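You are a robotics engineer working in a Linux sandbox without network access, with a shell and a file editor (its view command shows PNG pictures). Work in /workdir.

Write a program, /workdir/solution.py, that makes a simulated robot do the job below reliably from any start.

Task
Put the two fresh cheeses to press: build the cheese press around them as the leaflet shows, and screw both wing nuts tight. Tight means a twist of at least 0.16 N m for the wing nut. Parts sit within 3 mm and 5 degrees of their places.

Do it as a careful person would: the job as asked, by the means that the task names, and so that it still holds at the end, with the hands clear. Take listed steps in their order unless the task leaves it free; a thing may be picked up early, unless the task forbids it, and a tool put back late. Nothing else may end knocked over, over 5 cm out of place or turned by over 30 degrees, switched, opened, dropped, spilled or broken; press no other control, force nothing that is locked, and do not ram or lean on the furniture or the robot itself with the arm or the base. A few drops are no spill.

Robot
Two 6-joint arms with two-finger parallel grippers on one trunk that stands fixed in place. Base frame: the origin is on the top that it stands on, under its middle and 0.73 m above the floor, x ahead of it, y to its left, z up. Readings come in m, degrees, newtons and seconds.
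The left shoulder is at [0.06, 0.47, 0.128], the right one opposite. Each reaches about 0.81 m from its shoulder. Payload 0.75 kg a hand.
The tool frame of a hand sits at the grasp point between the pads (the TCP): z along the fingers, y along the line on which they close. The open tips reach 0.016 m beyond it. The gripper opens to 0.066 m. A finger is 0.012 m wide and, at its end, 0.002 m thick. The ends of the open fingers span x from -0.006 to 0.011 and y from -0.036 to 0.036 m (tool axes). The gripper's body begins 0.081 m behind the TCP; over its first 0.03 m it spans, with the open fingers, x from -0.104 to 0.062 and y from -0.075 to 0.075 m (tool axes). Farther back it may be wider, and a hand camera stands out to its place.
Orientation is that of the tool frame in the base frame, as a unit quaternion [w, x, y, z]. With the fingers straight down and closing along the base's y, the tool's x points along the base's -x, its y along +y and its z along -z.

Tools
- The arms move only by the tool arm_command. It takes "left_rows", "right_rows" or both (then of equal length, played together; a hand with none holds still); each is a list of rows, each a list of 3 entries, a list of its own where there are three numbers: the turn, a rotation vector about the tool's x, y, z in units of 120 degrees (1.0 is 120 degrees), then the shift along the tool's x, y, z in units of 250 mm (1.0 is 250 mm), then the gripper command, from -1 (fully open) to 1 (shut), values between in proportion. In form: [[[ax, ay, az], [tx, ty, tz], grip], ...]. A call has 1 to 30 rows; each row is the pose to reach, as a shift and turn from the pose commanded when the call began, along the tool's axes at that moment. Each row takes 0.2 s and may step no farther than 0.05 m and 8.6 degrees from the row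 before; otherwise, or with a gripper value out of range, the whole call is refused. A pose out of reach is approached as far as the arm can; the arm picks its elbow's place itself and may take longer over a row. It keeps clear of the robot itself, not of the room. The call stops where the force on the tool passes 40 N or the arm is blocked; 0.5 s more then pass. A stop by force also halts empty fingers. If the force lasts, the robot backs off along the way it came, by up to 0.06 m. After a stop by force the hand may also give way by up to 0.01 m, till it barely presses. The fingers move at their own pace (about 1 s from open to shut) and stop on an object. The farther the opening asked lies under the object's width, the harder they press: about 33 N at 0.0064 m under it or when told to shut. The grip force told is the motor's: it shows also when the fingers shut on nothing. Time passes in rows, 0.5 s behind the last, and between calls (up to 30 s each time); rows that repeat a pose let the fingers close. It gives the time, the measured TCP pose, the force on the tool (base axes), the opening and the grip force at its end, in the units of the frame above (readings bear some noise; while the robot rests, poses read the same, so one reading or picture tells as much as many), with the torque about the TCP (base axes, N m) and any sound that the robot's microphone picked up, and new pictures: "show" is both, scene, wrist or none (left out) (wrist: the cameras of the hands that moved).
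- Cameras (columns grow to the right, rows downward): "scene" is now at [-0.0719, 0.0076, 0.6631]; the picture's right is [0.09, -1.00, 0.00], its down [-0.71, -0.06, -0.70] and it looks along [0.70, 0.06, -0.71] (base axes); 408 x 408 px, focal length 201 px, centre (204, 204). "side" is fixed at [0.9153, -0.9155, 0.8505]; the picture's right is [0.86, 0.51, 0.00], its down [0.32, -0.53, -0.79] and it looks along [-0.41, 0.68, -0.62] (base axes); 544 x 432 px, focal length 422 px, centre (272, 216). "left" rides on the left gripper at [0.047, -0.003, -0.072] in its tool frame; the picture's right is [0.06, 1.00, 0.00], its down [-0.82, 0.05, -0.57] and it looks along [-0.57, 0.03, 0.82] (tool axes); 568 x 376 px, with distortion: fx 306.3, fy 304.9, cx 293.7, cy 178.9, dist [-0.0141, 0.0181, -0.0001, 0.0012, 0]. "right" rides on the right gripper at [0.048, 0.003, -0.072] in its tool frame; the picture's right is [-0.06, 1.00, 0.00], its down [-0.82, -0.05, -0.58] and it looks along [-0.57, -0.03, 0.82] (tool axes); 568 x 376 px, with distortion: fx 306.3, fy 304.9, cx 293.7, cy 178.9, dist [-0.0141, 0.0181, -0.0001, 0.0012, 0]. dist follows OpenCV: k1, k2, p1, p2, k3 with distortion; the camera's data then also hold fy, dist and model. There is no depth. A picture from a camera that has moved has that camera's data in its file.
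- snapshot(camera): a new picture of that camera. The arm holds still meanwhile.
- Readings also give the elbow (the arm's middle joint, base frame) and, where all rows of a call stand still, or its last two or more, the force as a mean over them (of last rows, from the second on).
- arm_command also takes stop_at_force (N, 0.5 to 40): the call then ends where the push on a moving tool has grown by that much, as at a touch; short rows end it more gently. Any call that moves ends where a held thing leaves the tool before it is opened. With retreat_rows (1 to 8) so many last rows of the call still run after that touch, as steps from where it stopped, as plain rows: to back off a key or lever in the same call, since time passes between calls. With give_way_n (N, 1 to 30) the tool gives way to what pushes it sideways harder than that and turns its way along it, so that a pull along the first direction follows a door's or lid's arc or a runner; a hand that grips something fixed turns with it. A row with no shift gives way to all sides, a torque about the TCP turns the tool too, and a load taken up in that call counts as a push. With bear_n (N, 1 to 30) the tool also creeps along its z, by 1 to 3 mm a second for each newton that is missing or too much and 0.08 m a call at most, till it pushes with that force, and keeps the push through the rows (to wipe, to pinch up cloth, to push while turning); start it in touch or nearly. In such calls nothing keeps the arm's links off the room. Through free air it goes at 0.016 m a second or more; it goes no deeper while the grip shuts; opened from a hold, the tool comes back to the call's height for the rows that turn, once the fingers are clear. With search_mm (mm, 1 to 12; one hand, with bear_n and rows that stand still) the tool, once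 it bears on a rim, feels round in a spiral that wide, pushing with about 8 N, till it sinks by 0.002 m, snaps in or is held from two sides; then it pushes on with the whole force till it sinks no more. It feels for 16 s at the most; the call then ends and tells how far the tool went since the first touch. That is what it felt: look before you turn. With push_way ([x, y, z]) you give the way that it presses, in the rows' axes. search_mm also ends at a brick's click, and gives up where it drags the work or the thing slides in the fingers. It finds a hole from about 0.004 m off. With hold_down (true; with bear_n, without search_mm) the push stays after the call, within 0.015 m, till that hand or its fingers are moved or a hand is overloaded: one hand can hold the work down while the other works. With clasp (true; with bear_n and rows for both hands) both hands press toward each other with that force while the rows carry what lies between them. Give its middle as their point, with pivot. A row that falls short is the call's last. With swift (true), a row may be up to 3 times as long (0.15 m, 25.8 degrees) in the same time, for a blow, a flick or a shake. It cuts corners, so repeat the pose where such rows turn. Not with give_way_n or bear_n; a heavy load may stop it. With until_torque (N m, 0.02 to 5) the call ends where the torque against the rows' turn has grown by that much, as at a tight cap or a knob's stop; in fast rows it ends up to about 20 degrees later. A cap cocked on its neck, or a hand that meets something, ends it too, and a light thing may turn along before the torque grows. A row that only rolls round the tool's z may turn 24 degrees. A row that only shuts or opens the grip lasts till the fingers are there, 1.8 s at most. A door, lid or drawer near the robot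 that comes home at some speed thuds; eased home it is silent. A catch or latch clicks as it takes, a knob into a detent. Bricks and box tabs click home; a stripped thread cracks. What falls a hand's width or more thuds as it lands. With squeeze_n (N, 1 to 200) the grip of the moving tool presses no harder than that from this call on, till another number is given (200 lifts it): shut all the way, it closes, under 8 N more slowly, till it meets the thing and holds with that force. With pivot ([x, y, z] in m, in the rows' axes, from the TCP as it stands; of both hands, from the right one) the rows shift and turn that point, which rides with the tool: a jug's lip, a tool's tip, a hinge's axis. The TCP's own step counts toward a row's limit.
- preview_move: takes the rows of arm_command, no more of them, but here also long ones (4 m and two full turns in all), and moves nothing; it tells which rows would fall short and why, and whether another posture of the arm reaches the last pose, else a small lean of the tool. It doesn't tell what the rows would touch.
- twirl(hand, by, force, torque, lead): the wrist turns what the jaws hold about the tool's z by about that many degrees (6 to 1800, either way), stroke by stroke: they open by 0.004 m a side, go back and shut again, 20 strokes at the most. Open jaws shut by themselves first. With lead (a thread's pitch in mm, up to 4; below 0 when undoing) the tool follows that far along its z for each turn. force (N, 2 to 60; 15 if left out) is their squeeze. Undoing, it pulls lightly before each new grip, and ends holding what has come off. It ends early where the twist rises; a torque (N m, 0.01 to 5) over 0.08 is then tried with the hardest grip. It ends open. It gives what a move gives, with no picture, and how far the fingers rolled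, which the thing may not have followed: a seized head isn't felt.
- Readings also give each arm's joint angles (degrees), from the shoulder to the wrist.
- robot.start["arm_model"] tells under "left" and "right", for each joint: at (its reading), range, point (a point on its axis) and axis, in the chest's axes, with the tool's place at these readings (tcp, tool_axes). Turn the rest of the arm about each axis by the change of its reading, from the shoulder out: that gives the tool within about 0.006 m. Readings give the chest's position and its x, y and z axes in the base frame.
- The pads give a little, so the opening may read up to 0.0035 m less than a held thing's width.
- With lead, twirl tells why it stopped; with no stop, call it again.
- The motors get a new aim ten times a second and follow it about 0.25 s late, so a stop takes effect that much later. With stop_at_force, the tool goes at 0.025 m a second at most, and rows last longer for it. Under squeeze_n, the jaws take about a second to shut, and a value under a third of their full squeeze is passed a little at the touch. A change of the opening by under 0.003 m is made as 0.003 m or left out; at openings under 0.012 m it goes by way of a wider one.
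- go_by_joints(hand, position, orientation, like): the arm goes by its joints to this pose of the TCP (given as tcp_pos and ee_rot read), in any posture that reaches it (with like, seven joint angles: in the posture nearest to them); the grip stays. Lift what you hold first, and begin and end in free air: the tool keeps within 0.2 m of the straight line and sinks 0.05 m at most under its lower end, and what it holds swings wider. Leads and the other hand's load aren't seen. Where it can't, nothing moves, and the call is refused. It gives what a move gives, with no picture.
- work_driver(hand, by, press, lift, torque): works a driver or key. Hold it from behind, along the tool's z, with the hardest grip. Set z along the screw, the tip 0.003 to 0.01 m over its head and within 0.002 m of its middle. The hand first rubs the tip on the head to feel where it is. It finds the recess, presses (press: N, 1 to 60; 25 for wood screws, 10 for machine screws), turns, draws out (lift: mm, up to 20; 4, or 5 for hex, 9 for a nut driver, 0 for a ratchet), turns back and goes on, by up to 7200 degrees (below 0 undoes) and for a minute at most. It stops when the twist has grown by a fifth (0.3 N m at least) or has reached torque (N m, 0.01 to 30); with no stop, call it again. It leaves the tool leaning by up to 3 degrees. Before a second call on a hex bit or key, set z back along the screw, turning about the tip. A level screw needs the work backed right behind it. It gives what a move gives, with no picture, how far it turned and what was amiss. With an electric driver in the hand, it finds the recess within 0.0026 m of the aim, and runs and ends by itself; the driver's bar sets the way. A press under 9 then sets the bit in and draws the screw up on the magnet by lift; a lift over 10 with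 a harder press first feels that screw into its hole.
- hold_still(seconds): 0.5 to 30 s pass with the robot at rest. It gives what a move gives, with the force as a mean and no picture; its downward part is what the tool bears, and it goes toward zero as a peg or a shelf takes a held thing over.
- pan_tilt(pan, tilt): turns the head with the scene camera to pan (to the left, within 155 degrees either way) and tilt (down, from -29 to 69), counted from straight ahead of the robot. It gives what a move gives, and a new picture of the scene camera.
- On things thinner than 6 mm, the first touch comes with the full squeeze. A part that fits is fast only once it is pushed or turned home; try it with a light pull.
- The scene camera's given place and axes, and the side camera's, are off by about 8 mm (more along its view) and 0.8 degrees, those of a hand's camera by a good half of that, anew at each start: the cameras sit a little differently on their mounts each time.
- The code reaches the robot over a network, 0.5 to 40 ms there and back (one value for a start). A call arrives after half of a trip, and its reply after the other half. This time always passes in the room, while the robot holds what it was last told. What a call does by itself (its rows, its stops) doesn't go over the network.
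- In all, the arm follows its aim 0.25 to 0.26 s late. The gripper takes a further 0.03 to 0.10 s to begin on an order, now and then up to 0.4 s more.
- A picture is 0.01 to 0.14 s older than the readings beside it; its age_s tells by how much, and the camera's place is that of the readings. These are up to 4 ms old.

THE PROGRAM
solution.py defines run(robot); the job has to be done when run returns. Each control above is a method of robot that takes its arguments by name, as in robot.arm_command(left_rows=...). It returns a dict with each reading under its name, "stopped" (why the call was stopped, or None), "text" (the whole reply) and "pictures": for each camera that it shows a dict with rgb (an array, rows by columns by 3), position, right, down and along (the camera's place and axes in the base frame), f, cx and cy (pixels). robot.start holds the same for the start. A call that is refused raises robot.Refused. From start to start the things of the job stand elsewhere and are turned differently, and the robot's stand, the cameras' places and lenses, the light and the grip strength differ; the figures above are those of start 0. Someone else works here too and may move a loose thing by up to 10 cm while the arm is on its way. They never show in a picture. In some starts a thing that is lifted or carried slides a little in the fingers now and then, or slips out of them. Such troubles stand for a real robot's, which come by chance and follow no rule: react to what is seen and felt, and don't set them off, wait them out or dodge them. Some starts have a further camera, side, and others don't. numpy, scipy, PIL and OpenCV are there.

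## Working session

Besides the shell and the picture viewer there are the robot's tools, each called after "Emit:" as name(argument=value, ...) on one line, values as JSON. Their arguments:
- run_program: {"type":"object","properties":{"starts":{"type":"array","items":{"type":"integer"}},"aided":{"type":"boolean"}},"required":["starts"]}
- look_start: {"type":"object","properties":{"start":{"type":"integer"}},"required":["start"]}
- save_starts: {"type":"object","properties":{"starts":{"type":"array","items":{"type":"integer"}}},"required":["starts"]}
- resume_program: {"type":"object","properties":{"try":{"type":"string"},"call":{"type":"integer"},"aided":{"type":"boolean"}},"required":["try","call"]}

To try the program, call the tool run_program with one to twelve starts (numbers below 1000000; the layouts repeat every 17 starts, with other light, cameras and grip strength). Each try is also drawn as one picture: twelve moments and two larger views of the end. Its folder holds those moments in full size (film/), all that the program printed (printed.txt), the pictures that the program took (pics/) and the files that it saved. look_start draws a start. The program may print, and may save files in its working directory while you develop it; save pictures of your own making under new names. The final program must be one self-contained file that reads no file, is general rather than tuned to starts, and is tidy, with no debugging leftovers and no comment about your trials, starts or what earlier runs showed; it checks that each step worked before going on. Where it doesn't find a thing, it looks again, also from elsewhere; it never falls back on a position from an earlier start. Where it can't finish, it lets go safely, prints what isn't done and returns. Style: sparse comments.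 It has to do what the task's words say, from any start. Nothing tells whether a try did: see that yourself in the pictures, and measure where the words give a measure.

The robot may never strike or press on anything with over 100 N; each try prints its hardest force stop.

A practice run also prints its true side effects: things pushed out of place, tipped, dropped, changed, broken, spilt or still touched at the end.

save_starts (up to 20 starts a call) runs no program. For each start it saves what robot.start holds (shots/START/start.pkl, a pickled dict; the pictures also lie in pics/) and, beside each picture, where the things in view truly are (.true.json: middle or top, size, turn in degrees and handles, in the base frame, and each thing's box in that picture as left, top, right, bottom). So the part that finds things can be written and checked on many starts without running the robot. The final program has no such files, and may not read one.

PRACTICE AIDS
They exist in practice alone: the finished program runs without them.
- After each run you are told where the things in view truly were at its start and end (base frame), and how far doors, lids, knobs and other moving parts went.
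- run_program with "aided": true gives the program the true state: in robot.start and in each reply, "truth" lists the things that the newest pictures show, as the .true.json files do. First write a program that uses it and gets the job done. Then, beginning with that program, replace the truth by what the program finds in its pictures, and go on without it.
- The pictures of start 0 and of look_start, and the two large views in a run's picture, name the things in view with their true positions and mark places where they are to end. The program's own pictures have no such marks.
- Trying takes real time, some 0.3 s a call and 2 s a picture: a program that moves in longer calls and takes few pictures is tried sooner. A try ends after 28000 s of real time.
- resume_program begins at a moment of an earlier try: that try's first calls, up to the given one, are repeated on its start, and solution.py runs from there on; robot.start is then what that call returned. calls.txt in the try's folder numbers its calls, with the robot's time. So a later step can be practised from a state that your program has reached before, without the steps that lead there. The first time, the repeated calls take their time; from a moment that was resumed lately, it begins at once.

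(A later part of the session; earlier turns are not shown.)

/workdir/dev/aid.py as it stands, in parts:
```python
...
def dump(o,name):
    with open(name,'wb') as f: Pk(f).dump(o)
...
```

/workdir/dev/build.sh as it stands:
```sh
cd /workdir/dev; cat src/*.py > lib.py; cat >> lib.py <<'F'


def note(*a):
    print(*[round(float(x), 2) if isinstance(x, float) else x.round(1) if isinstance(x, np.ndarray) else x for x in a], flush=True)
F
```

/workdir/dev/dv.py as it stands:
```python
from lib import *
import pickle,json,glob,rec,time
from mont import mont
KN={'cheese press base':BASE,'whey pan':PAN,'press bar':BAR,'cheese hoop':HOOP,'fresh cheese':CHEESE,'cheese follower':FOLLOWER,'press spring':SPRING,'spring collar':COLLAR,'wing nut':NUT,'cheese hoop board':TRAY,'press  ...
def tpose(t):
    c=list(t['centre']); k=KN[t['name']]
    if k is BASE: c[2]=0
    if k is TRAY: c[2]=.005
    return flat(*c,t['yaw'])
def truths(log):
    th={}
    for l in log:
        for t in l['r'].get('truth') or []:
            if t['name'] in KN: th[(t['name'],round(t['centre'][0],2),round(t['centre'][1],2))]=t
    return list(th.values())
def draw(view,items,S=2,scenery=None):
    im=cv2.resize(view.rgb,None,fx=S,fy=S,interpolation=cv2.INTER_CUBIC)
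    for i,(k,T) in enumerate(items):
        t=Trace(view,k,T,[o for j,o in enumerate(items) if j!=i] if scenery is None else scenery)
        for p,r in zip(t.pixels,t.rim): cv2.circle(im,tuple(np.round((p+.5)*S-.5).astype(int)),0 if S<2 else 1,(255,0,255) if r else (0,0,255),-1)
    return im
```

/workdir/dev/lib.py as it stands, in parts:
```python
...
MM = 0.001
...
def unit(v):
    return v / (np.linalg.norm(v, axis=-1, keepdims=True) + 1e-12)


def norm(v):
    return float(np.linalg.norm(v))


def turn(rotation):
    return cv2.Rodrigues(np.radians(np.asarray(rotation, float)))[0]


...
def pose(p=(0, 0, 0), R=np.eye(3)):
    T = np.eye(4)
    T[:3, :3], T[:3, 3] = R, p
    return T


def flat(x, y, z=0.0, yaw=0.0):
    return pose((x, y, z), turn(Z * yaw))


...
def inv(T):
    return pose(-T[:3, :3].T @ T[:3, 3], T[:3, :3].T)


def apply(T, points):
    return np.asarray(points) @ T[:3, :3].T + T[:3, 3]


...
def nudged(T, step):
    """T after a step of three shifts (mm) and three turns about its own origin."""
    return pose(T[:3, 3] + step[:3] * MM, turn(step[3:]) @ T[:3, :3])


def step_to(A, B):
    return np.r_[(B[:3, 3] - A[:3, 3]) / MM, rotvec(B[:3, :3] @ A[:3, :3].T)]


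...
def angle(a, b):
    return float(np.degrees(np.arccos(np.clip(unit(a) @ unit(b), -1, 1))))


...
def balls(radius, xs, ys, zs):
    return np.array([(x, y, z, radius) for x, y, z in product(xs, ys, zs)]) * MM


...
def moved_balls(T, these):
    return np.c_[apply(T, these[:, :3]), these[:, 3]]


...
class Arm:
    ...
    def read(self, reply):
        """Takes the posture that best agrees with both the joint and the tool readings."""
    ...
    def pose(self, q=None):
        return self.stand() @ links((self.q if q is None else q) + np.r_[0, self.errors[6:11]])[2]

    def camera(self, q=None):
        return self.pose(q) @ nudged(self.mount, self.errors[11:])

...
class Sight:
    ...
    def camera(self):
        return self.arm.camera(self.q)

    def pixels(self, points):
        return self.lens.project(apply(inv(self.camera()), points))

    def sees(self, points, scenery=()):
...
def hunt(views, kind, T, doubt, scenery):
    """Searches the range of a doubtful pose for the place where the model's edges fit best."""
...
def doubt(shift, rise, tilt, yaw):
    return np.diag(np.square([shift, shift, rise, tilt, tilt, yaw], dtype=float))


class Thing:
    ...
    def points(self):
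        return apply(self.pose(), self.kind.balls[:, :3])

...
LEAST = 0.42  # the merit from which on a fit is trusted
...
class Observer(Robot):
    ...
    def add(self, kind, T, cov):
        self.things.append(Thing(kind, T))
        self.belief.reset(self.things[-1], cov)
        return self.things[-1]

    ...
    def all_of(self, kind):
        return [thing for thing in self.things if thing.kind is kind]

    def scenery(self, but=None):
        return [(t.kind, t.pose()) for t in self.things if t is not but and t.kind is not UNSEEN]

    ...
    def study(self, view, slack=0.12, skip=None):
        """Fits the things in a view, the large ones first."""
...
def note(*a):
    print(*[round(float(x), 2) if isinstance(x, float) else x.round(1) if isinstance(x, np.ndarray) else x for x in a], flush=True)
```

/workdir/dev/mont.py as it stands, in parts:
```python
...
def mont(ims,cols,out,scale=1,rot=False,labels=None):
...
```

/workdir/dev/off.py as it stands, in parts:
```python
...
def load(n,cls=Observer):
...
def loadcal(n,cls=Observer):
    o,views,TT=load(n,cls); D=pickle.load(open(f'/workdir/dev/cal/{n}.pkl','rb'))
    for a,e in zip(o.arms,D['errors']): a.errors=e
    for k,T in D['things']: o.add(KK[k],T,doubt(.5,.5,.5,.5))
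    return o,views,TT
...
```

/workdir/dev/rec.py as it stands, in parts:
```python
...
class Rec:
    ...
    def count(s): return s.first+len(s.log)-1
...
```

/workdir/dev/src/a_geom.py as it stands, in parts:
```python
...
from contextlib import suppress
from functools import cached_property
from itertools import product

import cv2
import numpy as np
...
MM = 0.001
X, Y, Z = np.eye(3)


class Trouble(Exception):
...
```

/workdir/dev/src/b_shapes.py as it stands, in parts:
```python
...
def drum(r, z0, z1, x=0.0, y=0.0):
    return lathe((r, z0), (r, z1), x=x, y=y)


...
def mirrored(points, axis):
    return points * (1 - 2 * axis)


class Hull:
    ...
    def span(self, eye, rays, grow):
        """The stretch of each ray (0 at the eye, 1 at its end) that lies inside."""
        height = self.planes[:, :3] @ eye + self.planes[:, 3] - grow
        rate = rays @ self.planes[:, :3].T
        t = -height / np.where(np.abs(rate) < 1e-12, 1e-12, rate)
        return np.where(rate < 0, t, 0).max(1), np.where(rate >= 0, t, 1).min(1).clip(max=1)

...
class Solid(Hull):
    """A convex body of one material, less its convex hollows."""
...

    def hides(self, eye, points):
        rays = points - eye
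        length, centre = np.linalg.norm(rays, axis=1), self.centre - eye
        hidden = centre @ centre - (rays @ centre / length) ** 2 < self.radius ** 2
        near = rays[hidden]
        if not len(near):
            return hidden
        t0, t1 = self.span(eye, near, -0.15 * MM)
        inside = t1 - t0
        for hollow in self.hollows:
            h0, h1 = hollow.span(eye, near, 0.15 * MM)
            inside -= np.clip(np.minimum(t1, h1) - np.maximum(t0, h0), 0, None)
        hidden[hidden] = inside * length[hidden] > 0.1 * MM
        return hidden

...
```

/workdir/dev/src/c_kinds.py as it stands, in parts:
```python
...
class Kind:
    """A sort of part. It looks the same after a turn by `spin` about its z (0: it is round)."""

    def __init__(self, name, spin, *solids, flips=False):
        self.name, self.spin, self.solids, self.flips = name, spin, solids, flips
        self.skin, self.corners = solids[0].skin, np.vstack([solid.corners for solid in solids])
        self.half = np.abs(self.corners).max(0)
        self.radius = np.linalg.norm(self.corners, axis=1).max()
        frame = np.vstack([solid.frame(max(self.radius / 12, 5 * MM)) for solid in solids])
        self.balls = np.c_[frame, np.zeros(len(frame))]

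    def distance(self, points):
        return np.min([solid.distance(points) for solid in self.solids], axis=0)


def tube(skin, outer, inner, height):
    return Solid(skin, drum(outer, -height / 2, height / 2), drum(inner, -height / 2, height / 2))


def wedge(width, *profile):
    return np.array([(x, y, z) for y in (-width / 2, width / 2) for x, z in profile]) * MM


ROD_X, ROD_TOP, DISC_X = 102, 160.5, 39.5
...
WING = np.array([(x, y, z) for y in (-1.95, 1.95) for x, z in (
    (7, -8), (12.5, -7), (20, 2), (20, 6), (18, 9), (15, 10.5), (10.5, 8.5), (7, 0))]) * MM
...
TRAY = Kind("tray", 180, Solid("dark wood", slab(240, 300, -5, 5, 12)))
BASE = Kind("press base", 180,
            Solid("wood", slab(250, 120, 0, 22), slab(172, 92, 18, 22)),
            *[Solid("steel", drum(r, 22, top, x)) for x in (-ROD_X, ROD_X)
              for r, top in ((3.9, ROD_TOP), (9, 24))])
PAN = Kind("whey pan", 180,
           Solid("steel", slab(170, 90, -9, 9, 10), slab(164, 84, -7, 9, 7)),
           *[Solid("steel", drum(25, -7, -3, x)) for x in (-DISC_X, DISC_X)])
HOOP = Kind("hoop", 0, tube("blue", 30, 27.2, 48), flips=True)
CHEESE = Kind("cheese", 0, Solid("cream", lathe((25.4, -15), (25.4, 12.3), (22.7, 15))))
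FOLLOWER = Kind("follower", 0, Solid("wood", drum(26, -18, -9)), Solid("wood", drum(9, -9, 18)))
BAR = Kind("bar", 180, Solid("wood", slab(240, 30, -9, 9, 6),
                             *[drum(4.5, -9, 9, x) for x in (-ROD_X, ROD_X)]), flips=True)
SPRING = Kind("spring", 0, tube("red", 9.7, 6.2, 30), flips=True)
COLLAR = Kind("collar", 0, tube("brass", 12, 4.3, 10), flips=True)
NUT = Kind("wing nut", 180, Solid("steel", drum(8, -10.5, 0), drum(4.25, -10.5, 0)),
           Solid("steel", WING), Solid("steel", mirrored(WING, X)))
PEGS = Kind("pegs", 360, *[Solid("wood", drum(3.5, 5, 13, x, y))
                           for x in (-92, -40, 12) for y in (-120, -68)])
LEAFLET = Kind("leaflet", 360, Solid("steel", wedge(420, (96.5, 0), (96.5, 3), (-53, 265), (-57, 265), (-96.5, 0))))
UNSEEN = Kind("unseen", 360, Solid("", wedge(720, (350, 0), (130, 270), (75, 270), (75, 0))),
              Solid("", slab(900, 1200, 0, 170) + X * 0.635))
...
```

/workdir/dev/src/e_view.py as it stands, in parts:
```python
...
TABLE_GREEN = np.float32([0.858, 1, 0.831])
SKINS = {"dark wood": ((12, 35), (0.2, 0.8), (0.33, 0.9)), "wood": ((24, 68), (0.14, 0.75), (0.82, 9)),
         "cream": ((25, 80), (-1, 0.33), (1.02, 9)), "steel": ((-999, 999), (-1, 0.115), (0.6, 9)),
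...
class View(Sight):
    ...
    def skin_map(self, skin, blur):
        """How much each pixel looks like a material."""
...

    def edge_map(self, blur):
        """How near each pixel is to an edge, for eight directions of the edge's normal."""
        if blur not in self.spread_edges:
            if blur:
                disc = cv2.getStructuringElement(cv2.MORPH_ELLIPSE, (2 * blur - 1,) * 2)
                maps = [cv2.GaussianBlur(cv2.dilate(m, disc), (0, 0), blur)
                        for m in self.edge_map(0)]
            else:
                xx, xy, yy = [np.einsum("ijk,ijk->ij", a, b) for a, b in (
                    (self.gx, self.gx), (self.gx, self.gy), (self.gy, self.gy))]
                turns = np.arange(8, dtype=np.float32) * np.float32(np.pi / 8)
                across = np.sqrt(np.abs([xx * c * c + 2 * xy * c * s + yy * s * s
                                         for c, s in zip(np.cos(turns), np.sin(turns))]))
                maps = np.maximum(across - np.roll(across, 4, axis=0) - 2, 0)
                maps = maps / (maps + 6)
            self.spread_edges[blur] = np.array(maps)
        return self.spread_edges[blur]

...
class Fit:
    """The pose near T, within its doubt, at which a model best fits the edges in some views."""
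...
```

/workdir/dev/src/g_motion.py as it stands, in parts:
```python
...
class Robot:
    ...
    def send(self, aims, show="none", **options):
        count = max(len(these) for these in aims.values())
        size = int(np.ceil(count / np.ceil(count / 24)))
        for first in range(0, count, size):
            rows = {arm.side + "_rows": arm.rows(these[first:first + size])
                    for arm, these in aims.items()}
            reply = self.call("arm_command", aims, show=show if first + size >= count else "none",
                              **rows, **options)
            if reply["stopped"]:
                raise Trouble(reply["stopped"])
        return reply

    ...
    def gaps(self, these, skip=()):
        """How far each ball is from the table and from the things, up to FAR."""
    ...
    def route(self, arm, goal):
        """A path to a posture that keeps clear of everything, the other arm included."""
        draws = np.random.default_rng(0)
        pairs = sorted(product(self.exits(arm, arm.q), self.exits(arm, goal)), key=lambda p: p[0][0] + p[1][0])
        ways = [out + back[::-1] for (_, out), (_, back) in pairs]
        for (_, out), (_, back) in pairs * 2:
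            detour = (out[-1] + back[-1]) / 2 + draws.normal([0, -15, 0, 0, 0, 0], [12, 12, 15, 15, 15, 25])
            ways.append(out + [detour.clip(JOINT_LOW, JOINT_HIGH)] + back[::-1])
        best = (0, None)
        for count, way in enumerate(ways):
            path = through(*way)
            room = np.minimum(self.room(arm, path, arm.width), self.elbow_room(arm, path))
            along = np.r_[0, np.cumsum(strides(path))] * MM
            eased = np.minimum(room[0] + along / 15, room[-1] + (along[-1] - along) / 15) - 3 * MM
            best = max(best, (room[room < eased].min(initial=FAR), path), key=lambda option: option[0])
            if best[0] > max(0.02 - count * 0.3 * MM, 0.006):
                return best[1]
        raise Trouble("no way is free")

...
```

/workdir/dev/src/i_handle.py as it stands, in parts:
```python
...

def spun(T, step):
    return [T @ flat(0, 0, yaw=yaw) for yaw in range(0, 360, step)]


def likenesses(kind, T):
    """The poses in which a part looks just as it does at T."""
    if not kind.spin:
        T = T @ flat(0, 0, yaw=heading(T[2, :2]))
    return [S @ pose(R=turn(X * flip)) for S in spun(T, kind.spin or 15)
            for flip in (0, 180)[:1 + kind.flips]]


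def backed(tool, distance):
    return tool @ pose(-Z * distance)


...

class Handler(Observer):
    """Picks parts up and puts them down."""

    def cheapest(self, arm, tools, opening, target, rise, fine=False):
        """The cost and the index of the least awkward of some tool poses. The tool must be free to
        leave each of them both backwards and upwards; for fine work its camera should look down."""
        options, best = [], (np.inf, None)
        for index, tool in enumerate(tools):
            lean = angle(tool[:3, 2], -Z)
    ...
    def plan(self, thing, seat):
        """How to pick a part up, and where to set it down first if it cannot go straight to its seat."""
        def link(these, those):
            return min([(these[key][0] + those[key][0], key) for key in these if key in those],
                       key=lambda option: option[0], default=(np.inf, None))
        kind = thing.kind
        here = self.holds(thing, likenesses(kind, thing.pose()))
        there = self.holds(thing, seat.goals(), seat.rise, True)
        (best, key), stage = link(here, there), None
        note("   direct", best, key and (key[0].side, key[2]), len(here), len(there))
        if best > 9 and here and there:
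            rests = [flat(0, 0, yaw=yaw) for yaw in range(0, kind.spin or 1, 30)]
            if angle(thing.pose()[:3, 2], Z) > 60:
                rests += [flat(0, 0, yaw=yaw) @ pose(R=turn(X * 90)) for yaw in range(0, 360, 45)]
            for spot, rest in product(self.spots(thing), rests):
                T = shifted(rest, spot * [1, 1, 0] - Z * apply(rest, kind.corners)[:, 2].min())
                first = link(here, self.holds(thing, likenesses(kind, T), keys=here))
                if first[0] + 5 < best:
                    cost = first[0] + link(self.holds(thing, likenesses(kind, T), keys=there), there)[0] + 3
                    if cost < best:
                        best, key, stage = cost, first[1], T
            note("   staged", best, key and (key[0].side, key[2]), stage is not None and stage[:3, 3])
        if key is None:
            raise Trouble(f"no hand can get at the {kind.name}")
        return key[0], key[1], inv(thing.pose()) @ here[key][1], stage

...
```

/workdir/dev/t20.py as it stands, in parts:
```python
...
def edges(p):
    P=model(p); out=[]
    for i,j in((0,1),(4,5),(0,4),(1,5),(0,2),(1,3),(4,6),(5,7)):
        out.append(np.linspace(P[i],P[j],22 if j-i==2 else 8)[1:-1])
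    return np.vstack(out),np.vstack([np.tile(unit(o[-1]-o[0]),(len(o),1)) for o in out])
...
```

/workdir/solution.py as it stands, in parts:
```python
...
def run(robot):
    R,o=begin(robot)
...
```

```bash
cd /workdir/dev; export OMP_NUM_THREADS=1 OPENBLAS_NUM_THREADS=1; cat > t41.py <<'E'
from off import *
def crop(v,k,T,S=3,size=240):
    im=draw(v,[(k,T)],S); P=v.pixels(apply(T,k.corners))*S; c=(P.max(0)+P.min(0))/2; r=max((P.max(0)-P.min(0)).max()*.65,60)
    M=np.float32([[size/2/r,0,size/2-c[0]*size/2/r],[0,size/2/r,size/2-c[1]*size/2/r]])
    if r>size: return cv2.resize(cv2.warpAffine(im,M*3,(size*3,size*3)),(size,size),interpolation=cv2.INTER_AREA)
    return cv2.warpAffine(im,M,(size,size))
if __name__=='__main__':
  ims=[];L=[]
  for n in (102,104,106,108):
    o,views,TT=loadcal(n); rng=np.random.default_rng(n)
    for t in o.things:
        sc=o.scenery(t); vs=sorted(views,key=lambda v:-v.sees(t.points(),sc).mean()/norm(v.camera()[:3,3]-t.pose()[:3,3]))[:3]
        ref=Fit(vs,t.kind,t.pose(),doubt(2,.5,.5,.5),sc)
        big=t.kind.radius>.05; D=doubt(6,2,2,5) if big else doubt(5,2,10,12)
        for k in range(3):
            T=nudged(ref.pose,rng.normal(size=6)*np.sqrt(np.diag(D))); V=vs[k:k+1]
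            r=Fit(V,t.kind,ref.pose,doubt(.3,.3,.3,.3),sc); f=Fit(V,t.kind,T,D,sc)
            if f.merit<r.merit-.04:
                print(len(ims),t.kind.name,'%.2f %.2f | %.2f %.2f'%(r.merit,f.merit,r.contrast,f.contrast),step_to(ref.pose,T).round(),step_to(ref.pose,hunt(V,t.kind,T,D,sc)).round(1),step_to(ref.pose,f.pose).round(1)); ims.append(crop(V[0],t.kind,f.pose))
  mont(ims[:18],6,'m.png')
E
python3 t41.py
```

```text
0 whey pan 0.61 0.53 | 0.42 0.32 [ 5. 11.  3.  1.  1. -3.] [ 0.4 -1.9  1.8  1.1  0.1 -1.3] [ 1.  -2.8  4.6  2.4 -0.  -0.6]
1 spring 0.86 0.70 | 0.48 0.45 [ -9.  -0.   2.  11. -16.  11.] [-1.1  1.7  2.5  3.1 -0.2 10. ] [-0.7  2.5  2.   7.8  1.  13.4]
2 spring 0.83 0.64 | 0.69 0.51 [ 2. -5. -3. -2. 14.  5.] [-0.   0.2 -3.5 -4.1  1.3  4.5] [ -1.3  -3.5  -2.9 -18.3   9.    8.7]
3 collar 0.84 0.79 | 0.85 0.81 [ -8.  -6.  -1.   4. -13.  12.] [ -0.1   0.2   0.1  -0.5 -10.9   9.6] [  0.7  -0.1  -1.2   1.9 -13.2  11.3]
4 whey pan 0.75 0.68 | 0.34 0.20 [ 7. -3. -0. -1.  2. -3.] [-0.6  0.5 -0.6 -1.4  1.1 -0.2] [-1.6  1.3  0.3 -3.6 -3.1  0.2]
5 cheese 0.96 0.86 | 0.54 0.58 [-1.  3. -1. -6.  4. 26.] [  1.1  -1.6  -0.1 -12.4  -2.6  21.5] [  0.9  -1.8   0.3 -13.1  -3.3  26.7]
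6 hoop 0.89 0.78 | 0.90 0.77 [ -1.   2.   2.  -4. -14. -23.] [  3.   -1.9   1.8  -2.5 -10.6 -26.4] [  3.4  -1.6   2.3  -1.8 -11.6 -22.3]
7 collar 0.83 0.66 | 0.67 0.81 [  9.  -0.   1. -21.  -0.  -7.] [  0.4   2.3   0.1 -18.    1.5  -1.1] [  0.2   3.1  -0.1 -25.5   3.2  -8.2]
8 wing nut 0.74 0.67 | 0.28 0.28 [  3.   4.   4.  17.  -1. -19.] [-2.7 -0.8  4.2  0.7 -6.4 -1.6] [-2.8 -0.4  3.3 -0.3 -2.1 -1. ]
9 tray 0.93 0.83 | 0.61 0.84 [-7. -3. -0.  0.  1. -2.] [-0.7 -2.8 -1.1  1.   0.1 -0. ] [ 0.3 -6.  -2.4  1.4 -0.1 -0. ]
10 whey pan 0.77 0.73 | 0.35 0.32 [ 3.  5. -0. -0.  0.  5.] [ 1.  -0.5 -1.1  1.3  0.3  0.6] [ 0.3 -2.6  3.3  4.2  1.6  0.6]
11 whey pan 0.78 0.73 | 0.38 0.46 [ -6.  -7.   6.  -0.   0. -10.] [-0.3 -1.3  4.7 -1.1 -1.1 -1. ] [0.1 0.4 0.9 0.1 0.3 0.1]
12 cheese 0.93 0.75 | 0.36 0.30 [ -2.  -2.   0.  14. -14.  11.] [  2.    0.2   1.9   5.2 -29.5  10.5] [  2.    0.6   0.8   5.6 -29.7   6.3]
13 spring 0.88 0.82 | 0.84 0.79 [-3. -3. -1. -4.  6. 12.] [-0.6  1.  -1.   3.3  1.5  9. ] [-0.7  1.6 -1.2  7.1  2.  10.9]
14 collar 0.89 0.83 | 0.59 0.60 [ 5. -8.  3.  8.  8. 15.] [-0.3 -0.   1.8  9.1 -1.1  6. ] [-1.4 -1.6  2.8  1.   2.  15.2]
15 spring 0.76 0.71 | 0.79 0.87 [ 4. -9. -1. -2. -7. -4.] [ 0.4  0.5 -1.6 10.1  1.8  3.8] [ 0.4 -0.6 -0.6 14.  -4.5  0.7]
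16 spring 0.78 0.63 | 0.83 0.67 [-1.  1. -0.  7.  8.  0.] [-0.  -0.4 -1.6 -0.8  4.4  1.5] [-0.4  1.  -1.8  9.2  8.6 -0.2]
17 spring 0.88 0.82 | 0.91 0.78 [ -1.  -6.   1.   4.  -8. -10.] [ 0.7  1.4  0.2 10.6 -3.7 -9.9] [ 0.7  1.9  0.5 10.4 -3.3 -8.9]
18 spring 0.79 0.75 | 0.78 0.40 [-2. -2. -1. -3. -3. 10.] [  4.1  -4.1  -2.  -16.6 -14.5  20.5] [  4.6  -4.4  -0.2 -16.7 -14.1   9.1]
19 spring 0.60 0.52 | 0.77 0.52 [  1.  -3.  -0. -20.  -3.  24.] [ 0.7 -0.1 -3.1 -4.5  1.6 22.9] [ -1.5  -3.9  -0.5 -13.7   5.9  21.8]
20 spring 0.83 0.00 | 0.80 0.00 [ 7.  4. -2.  1. 25.  2.] [ 3.9  3.4 -3.5 -2.6 10.5 17.7] [ 3.9  3.4 -3.5 -2.6 10.5 17.7]
21 wing nut 0.58 0.53 | 0.53 0.66 [ -2.  -2.   3.  -1. -12.  19.] [ 1.2  0.3  2.  -1.6 -7.3  1.1] [ 0.2  0.3  2.9  0.4 -6.4  0. ]
22 tray 0.85 0.80 | 0.66 0.83 [ 3.  1. -1.  5. -0.  7.] [ 2.3 -0.1 -1.1 -0.1  0.4  0.1] [ 2.1  0.2  1.  -0.1  1.1 -0. ]
23 tray 0.85 0.72 | 0.52 0.78 [  2.   4.  -2.   1.   2. -10.] [ 0.3 -6.1 -0.7  1.4  0.6 -0.3] [ 1.2 -9.4 -2.1  1.1  0.2 -0.1]
```

View /workdir/dev/m.png

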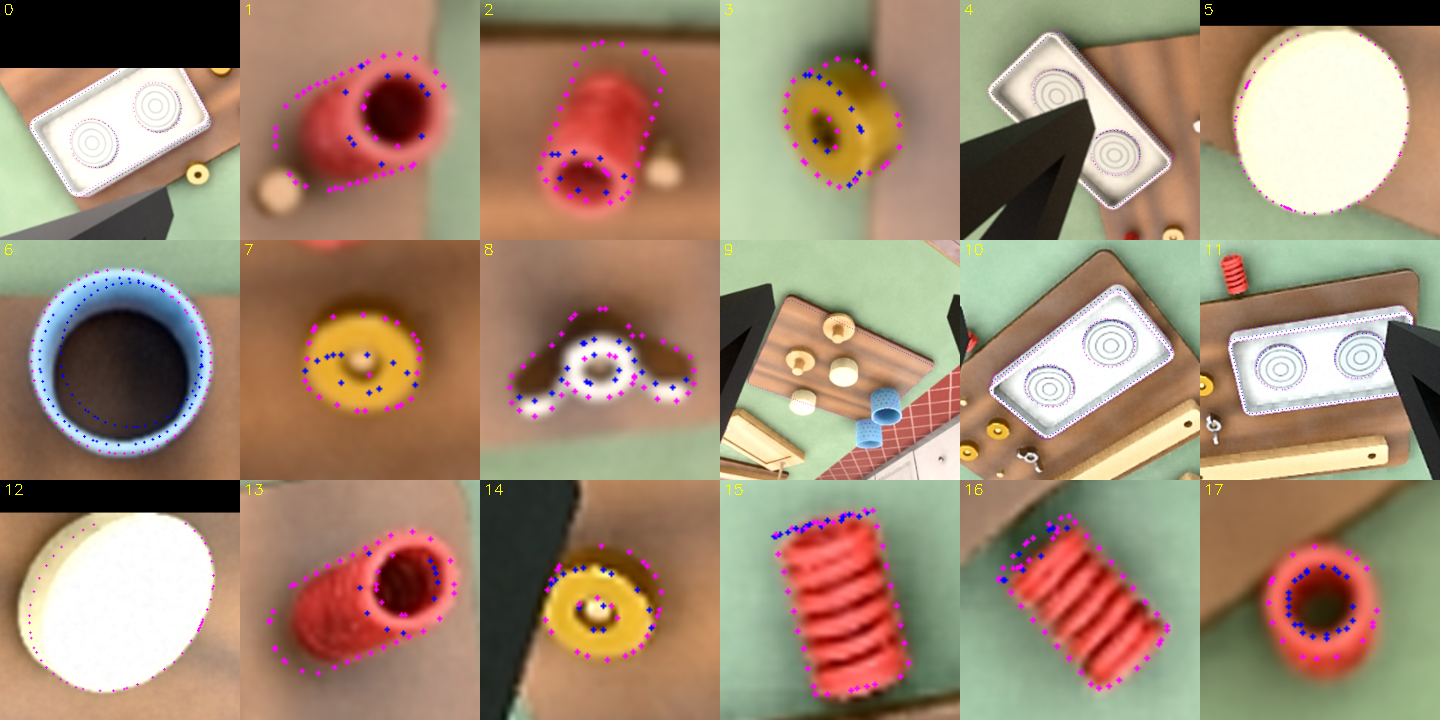

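```bash
cd /workdir/dev; export OMP_NUM_THREADS=1 OPENBLAS_NUM_THREADS=1; python3 - <<'E'
def sub(f,a,b):
    s=open('/workdir/dev/src/'+f).read(); assert s.count(a)==1,(f,a,s.count(a)); open('/workdir/dev/src/'+f,'w').write(s.replace(a,b))
sub('e_view.py','(0.2, 0.8), (0.33, 0.9))','(0.2, 0.85), (0.2, 0.9))')
sub('c_kinds.py','''    """A sort of part. It looks the same after a turn by `spin` about its z (0: it is round)."""

    def __init__(self, name, spin, *solids, flips=False):
        self.name, self.spin, self.solids, self.flips = name, spin, solids, flips
''','''    """A sort of part. It looks the same after a turn by `spin` about its z (0: it is round) and,
    if it flips, upside down. It can rest at the given tilts about its x."""

    def __init__(self, name, spin, *solids, flips=False, tilts=(0,)):
        self.name, self.spin, self.solids, self.flips, self.tilts = name, spin, solids, flips, tilts
''')
sub('c_kinds.py','''        return np.min([solid.distance(points) for solid in self.solids], axis=0)
''','''        return np.min([solid.distance(points) for solid in self.solids], axis=0)

    def resting(self, place, tilt, yaw):
        R = turn(Z * yaw) @ turn(X * tilt)
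        return pose(place - Z * (self.corners @ R[2]).min(), R)
''')
s=open('src/c_kinds.py').read()
s=s.replace('27.2, 48), flips=True)','27.2, 48), flips=True, tilts=(0, 90))').replace('(22.7, 15))))','(22.7, 15))), tilts=(0, 90))').replace('drum(9, -9, 18)))','drum(9, -9, 18)),\n                tilts=(0, 122, 180))').replace('(-ROD_X, ROD_X)]), flips=True)','(-ROD_X, ROD_X)]), flips=True, tilts=(0, 90))').replace('6.2, 30), flips=True)','6.2, 30), flips=True, tilts=(0, 90))').replace('4.3, 10), flips=True)','4.3, 10), flips=True, tilts=(0, 90))').replace('mirrored(WING, X)))','mirrored(WING, X)), tilts=(0, 90, 180))')
s=s.replace('UNSEEN = Kind','LEAFLET_FACE = Kind("leaflet\'s face", 360, Solid("steel", wedge(420, (96.5, 3), (-53, 265), (-55, 264), (94.5, 2))))\nUNSEEN = Kind')
open('src/c_kinds.py','w').write(s)
sub('b_shapes.py','''    def hides(self''','''    def entry(self, eye, rays):
        """Where along each ray it first meets the body; 1 if it misses."""
        t0, t1 = self.span(eye, rays, 0)
        for hollow in self.hollows:
            h0, h1 = hollow.span(eye, rays, 0.01 * MM)
            t0 = np.where((h0 <= t0) & (h1 > t0), h1, t0)
        return np.where(t0 < t1, t0, 1)

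    def hides(self''')
E
cat > src/h_seek.py <<'E'
# ---------------------------------------------------------------- finding

CELL = 0.003
GRID = np.moveaxis(np.mgrid[0.2:0.82:CELL, -0.75:0.75:CELL, 0:1], 0, -1)[:, :, 0]
PARTS = [PAN, BAR, HOOP, HOOP, CHEESE, CHEESE, FOLLOWER, FOLLOWER, SPRING, SPRING, COLLAR, COLLAR, NUT, NUT]


def stencil(kind, yaw):
    """A filter that answers to the part's footprint on another colour."""
    body, reach = kind.solids[0], int(kind.radius / CELL) + 6
    cells = np.moveaxis(np.mgrid[-reach:reach + 1, -reach:reach + 1, 0:1], 0, -1)[:, :, 0] * CELL
    depth = body.depth(cells @ turn(Z * yaw) + body.centre)
    inside, around = depth < 0, (depth > 0.003) & (depth < 0.015)
    return inside / inside.sum() - around / around.sum()


def rating(fit):
    return fit.merit + 0.4 * fit.contrast


class Finder(Observer):
    """Finds parts by their colour and makes sure of them by their edges."""

    def ground(self, places, but):
        """The places lifted onto what is known to lie there."""
        heights = np.zeros(len(places))
        for kind, T in self.scenery(but):
            if kind in (TRAY, BASE, PAN):
                near = np.linalg.norm(places - T[:3, 3], axis=1) < kind.radius + 0.02
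                eye = T[:3, 3] * [1, 1, 0] + Z * 20
                rays = (places[near] - eye) @ T[:3, :3]
                top = 20 * (1 - kind.solids[0].entry(apply(inv(T), eye), rays))
                heights[near] = np.maximum(heights[near], top)
        return places + np.outer(heights, Z)

    def sightings(self, kind, views, region, but=None):
        """Places on the ground, with headings, where the views show a patch like the part."""
        places, scenery = self.ground(GRID[region], but), self.scenery(but)
        points = places + Z * (kind.solids[0].centre[2] - kind.corners[:, 2].min())
        shades = np.array([view.shades(kind.skin, points) for view in views])
        some = shades.max(0) > 0.3
        weights = np.array([view.sees(points[some], scenery) / ((points[some] - view.camera()[:3, 3]) ** 2).sum(1)
                            for view in views])
        votes, cells = np.zeros(region.shape, np.float32), tuple(np.argwhere(region)[some].T)
        votes[cells] = (weights * shades[:, some]).sum(0) / (weights.sum(0) + 4)
        yaws = range(0, 180, 4) if kind.radius > 0.05 else [0]
        answers = np.array([cv2.filter2D(votes, -1, stencil(kind, yaw), borderType=cv2.BORDER_CONSTANT)[region]
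                            for yaw in yaws])
        best, found = answers.max(0), []
        while len(found) < 5 and best.max() > 0.08:
            i = best.argmax()
            found.append((places[i], yaws[answers[:, i].argmax()]))
            best[np.linalg.norm((places - places[i])[:, :2], axis=1) < 1.5 * kind.half[:2].min() + 0.01] = 0
        return found

    def identify(self, kind, views, place, yaw, but):
        """The best fit of a part that lies level or leans at a place."""
        scenery, points = self.scenery(but), apply(kind.resting(place, 0, yaw), kind.balls[:, :3])
        views = sorted(views, key=lambda v: -v.sees(points, scenery).mean() / norm(v.camera()[:3, 3] - place))[:4]
        large, fits = kind.radius > 0.05, []
        for tilt in kind.tilts:
            for turned_by in [0] if large or not (tilt % 180 or kind.spin) else range(0, 360, 30):
                T = kind.resting(place, tilt, yaw + turned_by)
                if not any(likeness(kind, T, S) for S, _ in fits):
                    fits.append((T, Fit(views, kind, T, doubt(5, 0.5, 0.5, 3 if large else 12), scenery)))
        level = sorted([fit for _, fit in fits], key=rating, reverse=True)
        leaning = [Fit(views, kind, fit.pose, doubt(3, 4, 4 if large else 15, 2 if large else 10), scenery)
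                   for fit in level[:3]]
        best = max(level[:1] + leaning, key=lambda fit: rating(fit) - 0.04 * (fit in leaning))
        return max(best, Fit(views, kind, best.pose, doubt(1.5, 1, 2, 2), scenery), key=lambda f: rating(f) - 0.02 * (f is not best))

    def find(self, kind, views, region, but=None):
        """The pose of a part that is not yet known, or None."""
        fits = []
        for place, yaw in self.sightings(kind, views, region, but):
            fits.append(self.identify(kind, views, place, yaw, but))
            note("   candidate", kind.name, fits[-1].pose[:3, 3] / MM, angle(fits[-1].pose[:3, 2], Z), fits[-1].merit, fits[-1].contrast)
            if rating(fits[-1]) > 0.85:
                break
        best = max(fits, key=rating, default=None)
        return best.pose if best and best.merit > LEAST and rating(best) > 0.56 else None

    def recognise(self, views):
        """Maps the table from a survey and calibrates the arms on what it finds."""
        table = (GRID[..., 0] > 0.27) & (GRID[..., 0] < 0.78) & (np.abs(GRID[..., 1]) < 0.64)
        for kind in (TRAY, TRAY, BASE):
            for place, yaw in self.sightings(kind, views, table)[:1]:
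                self.add(kind, kind.resting(place * [1, 1, 0], 0, yaw), doubt(15, 0.3, 0.1, 5))
        for slack, kinds in ((6, []), (3, []), (1.5, PARTS[:8]), (0.6, PARTS[8:]), (0.12, [])):
            for view in views:
                self.study(view, slack)
            for kind in kinds:
                T = self.find(kind, views, table)
                if T is not None:
                    self.add(kind, T, doubt(2, 1, 1, 2))
        scenery = self.scenery()
        pegs = [Fit(views, PEGS, T, doubt(0.5, 0.3, 0.1, 0.2), scenery)
                for tray in self.all_of(TRAY) for T in spun(tray.pose(), 180)]
        note("   pegs", np.array([rating(f) for f in pegs]) * 100)
        leaflets = [Fit(views, LEAFLET_FACE, flat(x, y), doubt(25, 0.5, 0.3, 6), scenery)
                    for x, y in product((0.17, 0.23), (-0.12, -0.04, 0.04, 0.12))]
        note("   leaflet", np.array([rating(f) for f in leaflets]) * 100)
        for kind, fits in ((PEGS, pegs), (LEAFLET, leaflets)):
            self.add(kind, max(fits, key=rating).pose, doubt(1, 1, 1, 1))


E
python3 - <<'E'
def sub(f,a,b):
    s=open('/workdir/dev/src/'+f).read(); assert s.count(a)==1,(f,a,s.count(a)); open('/workdir/dev/src/'+f,'w').write(s.replace(a,b))
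s=open('/workdir/dev/src/i_handle.py').read()
a=s.index('def spun('); b=s.index('def backed(')
part=s[a:b]; open('/workdir/dev/src/i_handle.py','w').write(s[:a]+s[b:].replace('class Handler(Observer)','class Handler(Finder)'))
sub('c_kinds.py','def tube(',part+'''def likeness(kind, A, B):
    return any(np.allclose(T, B, atol=0.01) for T in likenesses(kind, A))


def tube(''')
sub('e_view.py','''    def edge_map(self''','''    def shades(self, skin, points):
        pixels = np.rint(self.pixels(points)).astype(int).clip(0, self.lens.size - 1)
        return self.skin_map(skin, 0)[pixels[:, 1], pixels[:, 0]]

    def edge_map(self''')
E
bash build.sh; cat > t42.py <<'E'
from off import *
import sys,lib,io,contextlib
from multiprocessing import Pool
def score(o,TT,n=None):
    up=[]; out=[]
    for t in TT:
        if t['name'] in KN:
            k=KN[t['name']]; c=o.all_of(k); p=tpose(t)[:3,3]
            th=min(c,key=lambda x:norm(x.pose()[:3,3]-p)) if c else None
            up.append((t,th,(th.pose()[:3,3]-p)/MM if th else np.full(3,999)))
    P=np.array([tpose(t)[:3,3] for t,th,e in up]); E=np.array([e for t,th,e in up]); ok=np.linalg.norm(E-np.median(E,0),axis=1)<12
    A=np.c_[np.ones(len(P)),P[:,:2]-P[:,:2].mean(0)]; res=E-A@np.linalg.lstsq(A[ok],E[ok],rcond=None)[0]
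    for (t,th,e),r in zip(up,res):
        if th is None: out.append(f'MISSING {t["name"]}'); continue
        tilt=angle(th.pose()[:3,2],Z); dt=min(abs(tilt-t['tilt']),abs(180-tilt-t['tilt']) if th.kind.flips else 99)
        if norm(r)>2.2 or dt>5: out.append(f'{th.kind.name} {r.round(1)} tilt {tilt:.0f}/{t["tilt"]:.0f}')
    return f'off {np.median(E,0).round(1)} rms {res[ok].std(0).round(1)} '+'; '.join(out)
def one(n):
    o,views,TT=load(n,Builder); t0=time.time(); f=io.StringIO()
    with contextlib.redirect_stdout(f): o.recognise(views)
    open(f'rec{n}.txt','w').write(f.getvalue()); D=pickle.load(open(f'cal/{n}.pkl','rb'))
    L=step_to(pose(*D['leaflet']),o.all_of(LEAFLET)[0].pose()); pg=o.all_of(PEGS)[0].pose()
    pickle.dump(dict(errors=[a.errors for a in o.arms],things=[(t.kind.name,t.pose()) for t in o.things if t.kind not in(LEAFLET,PEGS)],leaflet=D['leaflet']),open(f'cal/n{n}.pkl','wb'))
    return f'{n} {time.time()-t0:.0f}s '+score(o,TT)+f' | leaflet {L[[0,1,5]].round()} pegs {"ok" if pg[1,3]<0 and pg[1,0]>0 else "WRONG"}'
if __name__=='__main__':
    with Pool(2) as p:
        for r in p.imap(one,[int(a) for a in sys.argv[1:]] or range(102,119)): print(r,flush=True)
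E
python3 t42.py 102 106; cat rec106.txt
```

```text
102 53s off [ 1.2 -0.7 -0.5] rms [0.2 0.2 0.6] follower [ -0.9   0.1 -25.4] tilt 173/0; collar [-0.3 -0.2  0.5] tilt 130/0; MISSING wing nut; MISSING wing nut; tray [ -4.4 583.7   0.4] tilt 0/0 | leaflet [ 1. -1. -0.] pegs WRONG
106 45s off [ 0.   0.3 -0.4] rms [0.4 0.3 0.5] hoop [ 39.7 237.1  -2.9] tilt 13/18; follower [ -1.    0.1 -25.7] tilt 172/0; wing nut [-35.  -42.1  -2.5] tilt 1/0; tray [ -24.8 -606.7    0.7] tilt 0/0 | leaflet [-1.  0.  0.] pegs ok
   candidate whey pan [ 450.2 -408.    18.7] 0.66 0.69 0.36
   candidate whey pan [ 373.2 -417.2   17.8] 1.36 0.23 0.06
   candidate whey pan [ 526.7 -398.2   19.1] 0.84 0.35 0.15
   candidate whey pan [ 282.5 -112.8    9. ] 0.36 0.08 0.03
   candidate whey pan [572.1 209.2   7.9] 5.81 0.11 0.0
   candidate bar [ 489.5 -276.8   18.3] 0.3 0.92 0.93
   candidate hoop [682.2 358.3  28.4] 12.63 0.82 0.58
   candidate hoop [642.1 121.2  30.6] 17.12 0.61 0.49
   candidate hoop [682.2 358.3  28.4] 12.61 0.82 0.58
   candidate cheese [548.  187.5  23.9] 5.47 0.73 0.47
   candidate cheese [411.3  50.4  39.8] 89.36 0.24 0.28
   candidate cheese [533.6 365.5  22.4] 1.97 0.83 0.43
   candidate follower [426.2 200.9  25.1] 1.69 0.62 0.48
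   candidate follower [472.7 276.1   0.5] 170.39 0.57 0.76
   candidate follower [426.2 200.9  25.1] 1.69 0.62 0.48
   candidate follower [370.7  27.4  37. ] 108.99 0.23 0.18
   candidate follower [408.1  55.8  39.9] 179.91 0.15 0.13
   candidate follower [ 487.9 -135.6   39.1] 121.88 0.2 0.12
   candidate follower [ 444.1 -157.4   39.1] 112.74 0.22 0.17
   candidate spring [ 529.4 -496.2   10.1] 90.16 0.63 0.61
   candidate spring [ 630.2 -431.    25.4] 0.57 0.71 0.66
   candidate collar [ 623.9 -381.3   15.7] 0.09 0.85 0.64
   candidate collar [ 572.3 -387.7   15.7] 0.14 0.81 0.6
   candidate wing nut [ 592.2 -482.7    9.3] 90.72 0.69 0.63
   candidate wing nut [274.1 -17.2   8.2] 90.02 0.19 0.25
   candidate wing nut [283.8 -40.6  10. ] 161.14 0.22 0.24
   candidate wing nut [290.  -81.4   8.6] 158.37 0.24 0.24
   candidate wing nut [ 284.9 -194.7   10. ] 179.79 0.27 0.32
   candidate wing nut [ 530.8 -377.5   19.1] 1.29 0.5 0.32
   pegs [65.6  8.9 64.9  8.5]
   leaflet [ 68.3 109.8 109.8  92.1  56.6 109.9 109.9  92.8]
```

```bash
cd /workdir/dev; export OMP_NUM_THREADS=1 OPENBLAS_NUM_THREADS=1; python3 - <<'E'
s=open('/workdir/dev/src/h_seek.py').read()
s=s.replace('''def rating(fit):
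    return fit.merit + 0.4 * fit.contrast


''','')
s=s.replace('''    def ground(self''','''    def rating(self, fit, but=None):
        """How well a fit agrees with the pictures, less what it floats or sinks into other things."""
        gap = self.gaps(moved_balls(fit.pose, fit.kind.balls), [but] + self.all_of(PEGS)).min()
        twin = any(norm((t.pose() - fit.pose)[:3, 3]) < 1.5 * t.kind.half.min()
                   for t in self.all_of(fit.kind) if t is not but)
        return fit.merit + 0.3 * fit.contrast - max(abs(gap) / MM - 2, 0) * 0.03 - twin

    def ground(self''')
a=s.index('        level = sorted('); b=s.index('    def recognise')
s=s[:a]+'''        level = sorted([(self.rating(fit, but), fit) for _, fit in fits], key=first, reverse=True)
        leaning = [Fit(views, kind, fit.pose, doubt(3, 4, 4 if large else 15, 2 if large else 10), scenery)
                   for _, fit in level[:3 if level[0][0] > 0.3 else 0]]
        rating, best = max(level[:1] + [(self.rating(fit, but) - 0.03, fit) for fit in leaning], key=first)
        again = Fit(views, kind, best.pose, doubt(1.5, 1, 2, 2), scenery)
        return max((rating, best), (self.rating(again, but) - 0.03, again), key=first)

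    def find(self, kind, views, region, but=None):
        """The pose of a part that is not yet known, or None."""
        found = [(0.5, None)]
        for place, yaw in self.sightings(kind, views, region, but):
            rating, fit = self.identify(kind, views, place, yaw, but)
            note("   candidate", kind.name, fit.pose[:3, 3] / MM, angle(fit.pose[:3, 2], Z), fit.merit, fit.contrast, rating)
            found.append((rating, fit.pose))
            if rating > 0.7:
                break
        return max(found, key=first)[1]

'''+s[b:]
a=s.index('        for kind in (TRAY, TRAY, BASE)')
s=s[:a]+'''        for kind, count in ((TRAY, 2), (BASE, 1)):
            for place, yaw in self.sightings(kind, views, table)[:count]:
                self.add(kind, kind.resting(place * [1, 1, 0], 0, yaw), doubt(15, 0.3, 0.1, 5))
        for slack, kinds in ((6, []), (3, []), (1.5, PARTS[:8]), (0.6, PARTS[8:]), (0.12, [])):
            for view in views:
                self.study(view, slack)
            if slack == 1.5:
                self.add_best(LEAFLET, [Fit(views, LEAFLET_FACE, flat(0.2, y), doubt(25, 0.5, 0.3, 6), [])
                                        for y in np.arange(-0.15, 0.16, 0.06)])
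            for kind in kinds:
                T = self.find(kind, views, table)
                if T is not None:
                    self.add(kind, T, doubt(2, 1, 1, 2))
        self.add_best(PEGS, [Fit(views, PEGS, T, doubt(0.5, 0.3, 0.1, 0.2), self.scenery())
                             for tray in self.all_of(TRAY) for T in spun(tray.pose(), 180)])

    def add_best(self, kind, fits):
        note("  ", kind.name, np.array([fit.merit + 0.3 * fit.contrast for fit in fits]) * 100)
        self.add(kind, max(fits, key=lambda fit: fit.merit + 0.3 * fit.contrast).pose, doubt(1, 1, 1, 1))


'''
open('/workdir/dev/src/h_seek.py','w').write(s)
s=open('/workdir/dev/src/a_geom.py').read()
s=s.replace('from itertools import product\n','from itertools import product\nfrom operator import itemgetter\n').replace('from functools import cached_property\n','').replace('X, Y, Z = np.eye(3)\n','X, Y, Z = np.eye(3)\nfirst = itemgetter(0)\n')
open('/workdir/dev/src/a_geom.py','w').write(s)
E
sed -i 's/key=lambda option: option\[0\]/key=first/g' src/*.py
python3 - <<'E'
s=open('/workdir/dev/src/g_motion.py').read()
s=s.replace('for first in range(0, count, size)','for start in range(0, count, size)').replace('these[first:first + size]','these[start:start + size]').replace('if first + size','if start + size')
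open('/workdir/dev/src/g_motion.py','w').write(s)
s=open('/workdir/dev/src/i_handle.py').read()
s=s.replace('first = link(','fetch = link(').replace('if first[0] + 5','if fetch[0] + 5').replace('cost = first[0]','cost = fetch[0]').replace('cost, first[1], T','cost, fetch[1], T')
open('/workdir/dev/src/i_handle.py','w').write(s)
E
bash build.sh; python3 -c "
import t42,cProfile,pstats
cProfile.run('print(t42.one(106))','p.prof'); pstats.Stats('p.prof').sort_stats('cumtime').print_stats(28)" | cut -c1-150 | grep -v "^$" | sed 's/\/workdir\/dev\///'
```

```text
106 50s off [0.4 2.1 0.1] rms [0.5 0.4 0.6] wing nut [-34.4 -43.4  -1.5] tilt 1/0 | leaflet [-1. -1.  1.] pegs ok
Tue Dec 29 02:51:20 2026    p.prof
         20436323 function calls (20432473 primitive calls) in 49.842 seconds
   Ordered by: cumulative time
   List reduced from 472 to 28 due to restriction <28>
   ncalls  tottime  percall  cumtime  percall filename:lineno(function)
        1    0.000    0.000   49.842   49.842 {built-in method builtins.exec}
        1    0.001    0.001   49.842   49.842 <string>:1(<module>)
        1    0.001    0.001   49.841   49.841 t42.py:18(one)
        1    0.002    0.002   49.738   49.738 lib.py:1172(recognise)
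       14    0.001    0.000   38.906    2.779 lib.py:1161(find)
      680    0.304    0.000   38.689    0.057 lib.py:701(__init__)
       22    0.006    0.000   32.639    1.484 lib.py:1144(identify)
      680    0.370    0.001   25.892    0.038 lib.py:682(hunt)
     5417    0.018    0.000   21.925    0.004 lib.py:678(traces_of)
    21784    0.055    0.000   21.905    0.001 lib.py:679(<genexpr>)
    16367    1.310    0.000   21.850    0.001 lib.py:631(__init__)
    17417    3.347    0.000   17.638    0.001 lib.py:539(sees)
     9562    2.686    0.000    7.997    0.001 lib.py:672(contrasts)
       70    0.004    0.000    7.881    0.113 lib.py:1027(study)
    26841    4.364    0.000    7.846    0.000 lib.py:661(moved)
   167309    2.103    0.000    7.780    0.000 lib.py:189(hides)
      299    0.011    0.000    7.681    0.026 lib.py:796(observe)
       16    0.282    0.018    7.644    0.478 lib.py:1124(sightings)
  1357623    5.265    0.000    5.265    0.000 {method 'reduce' of 'numpy.ufunc' objects}
     7717    1.962    0.000    5.244    0.001 lib.py:666(merits)
    42029    0.019    0.000    4.313    0.000 lib.py:533(camera)
    42029    0.073    0.000    4.293    0.000 lib.py:439(camera)
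   112800    2.500    0.000    4.268    0.000 lib.py:157(span)
    42073    0.135    0.000    3.756    0.000 lib.py:436(pose)
    80523    0.958    0.000    3.482    0.000 lib.py:664(<genexpr>)
    33272    1.637    0.000    3.370    0.000 lib.py:210(outline)
   456644    0.410    0.000    2.572    0.000 lib.py:42(turn)
```

```bash
cd /workdir/dev; export OMP_NUM_THREADS=1 OPENBLAS_NUM_THREADS=1; python3 - <<'E'
s=open('/workdir/dev/src/h_seek.py').read()
a=s.index('        weights = np.array([view.sees'); b=s.index('        votes, cells =')
s=s[:a]+'''        alike, weights = [(k, T) for k, T in scenery if k.skin == kind.skin], []
        for view in views:
            rays = points[some] - view.camera()[:3, 3]
            seen = view.sees(points[some], scenery) & view.sees(points[some] + unit(rays) * 0.03, alike)
            weights.append(seen / (rays ** 2).sum(1))
'''+s[b:].replace('(weights.sum(0) + 4)','(np.sum(weights, 0) + 4)')
s=s.replace("best.max() > 0.08","best.max() > 0.04").replace('''            found.append((places[i]''','''            note("   sighting", kind.name, places[i] / MM, best[i])
            found.append((places[i]''')
open('/workdir/dev/src/h_seek.py','w').write(s)
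E
bash build.sh; time python3 t42.py
```

```text
102 56s off [6.7 2.2 0.9] rms [0.4 0.3 0.8] spring [-47.4  30.9   8.8] tilt 1/0; tray [-28.2  30.2   0.1] tilt 0/0 | leaflet [ 6.  2. -0.] pegs WRONG
103 62s off [39.9  5.2  0.9] rms [nan nan nan] press base [3.  4.7 1.4] tilt 0/0; MISSING whey pan; MISSING press bar; hoop [3.3 5.6 0.6] tilt 1/0; cheese [3.7 4.5 0.6] tilt 23/21; follower [ 2.4  5.2 -1.1] tilt 1/0; spring [ 209.6 -346.4  -15.4] tilt 90/0; MISSING spring collar; hoop [3.3 5.9 1. ] tilt 1/0; cheese [3.3 4.7 0.9] tilt 1/0; follower [ 3.   4.4 -0.5] tilt 1/0; spring [  84.6 -289.4  -15.4] tilt 90/0; MISSING spring collar; MISSING wing nut; MISSING wing nut; tray [ 4.3  5.2 -0.6] tilt 0/0; tray [39.9 -9.2 -0.9] tilt 0/0 | leaflet [1. 3. 0.] pegs WRONG
104 41s off [1.9 0.2 0.2] rms [0.4 0.3 0.5]  | leaflet [ 2. -1. -0.] pegs ok
105 37s off [0.  0.5 0.2] rms [0.3 0.3 0.5]  | leaflet [-1. -1. -0.] pegs ok
106 46s off [0.6 2.2 0.1] rms [0.4 0.3 0.6]  | leaflet [-1. -1.  1.] pegs ok
107 37s off [3.2 1.5 0.2] rms [0.4 0.2 0.5]  | leaflet [2. 2. 0.] pegs ok
108 58s off [ 2.1 -2.2  0.3] rms [0.4 0.3 0.4]  | leaflet [ 1. -1. -0.] pegs ok
109 43s off [3.1 0.  0.2] rms [0.4 0.3 0.5]  | leaflet [ 3.  0. -0.] pegs ok
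110 46s off [ 2.7 -1.7 -0.1] rms [0.2 0.3 0.6]  | leaflet [ 2. -3. -0.] pegs ok
111 46s off [4.3 0.8 0.4] rms [0.4 0.5 0.4] collar [0.4 0.1 0.1] tilt 6/0 | leaflet [4. 0. 0.] pegs ok
112 53s off [ 5.1 -0.3  0.2] rms [0.4 0.4 0.4]  | leaflet [4. 1. 0.] pegs ok
113 39s off [ 3.6 -1.1  0.5] rms [0.4 0.2 0.8]  | leaflet [ 2. -3. -0.] pegs ok
114 56s off [2.8 1.5 0.6] rms [0.3 0.3 0.8] cheese [-164.3  169.4   -3.3] tilt 13/0 | leaflet [3. 3. 0.] pegs ok
115 44s off [ 7.1 -1.4 -0. ] rms [0.4 0.4 0.6]  | leaflet [ 7. -2.  0.] pegs ok
116 67s off [34.6  7.7  2.5] rms [nan nan nan] press base [-2.   6.7 -0.6] tilt 0/0; MISSING whey pan; MISSING press bar; hoop [-3.1  8.  -0.1] tilt 1/0; cheese [-3.8  7.   1.1] tilt 1/0; follower [-4.4  7.1  0.5] tilt 0/0; spring [  81.6 -284.2  -16.2] tilt 92/0; MISSING spring collar; hoop [-5.   8.4  2.5] tilt 1/0; cheese [-4.1  7.1  3. ] tilt 2/0; follower [ 34.6 -86.9   2.5] tilt 0/24; spring [ 123.6 -309.2  -16.2] tilt 92/0; MISSING spring collar; MISSING wing nut; MISSING wing nut; tray [-2.5  7.7 -0.3] tilt 0/0; tray [22.1 -1.1  0.9] tilt 0/0 | leaflet [-5.  8.  0.] pegs ok
117 45s off [-1.4 -1.2  0.4] rms [0.5 0.3 0.6]  | leaflet [-2.  1. -1.] pegs ok
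118 45s off [ 6.  -1.1  0.5] rms [0.5 0.3 0.4]  | leaflet [5. 1. 0.] pegs ok
numpy/_core/_methods.py:222: RuntimeWarning: Degrees of freedom <= 0 for slice
  ret = _var(a, axis=axis, dtype=dtype, out=out, ddof=ddof,
numpy/_core/_methods.py:180: RuntimeWarning: invalid value encountered in divide
  arrmean = um.true_divide(arrmean, div, out=arrmean,
numpy/_core/_methods.py:211: RuntimeWarning: invalid value encountered in divide
  ret = um.true_divide(
numpy/_core/_methods.py:222: RuntimeWarning: Degrees of freedom <= 0 for slice
  ret = _var(a, axis=axis, dtype=dtype, out=out, ddof=ddof,
numpy/_core/_methods.py:180: RuntimeWarning: invalid value encountered in divide
  arrmean = um.true_divide(arrmean, div, out=arrmean,
numpy/_core/_methods.py:211: RuntimeWarning: invalid value encountered in divide
  ret = um.true_divide(

real	7m8.353s
user	13m35.850s
sys	0m1.804s
```

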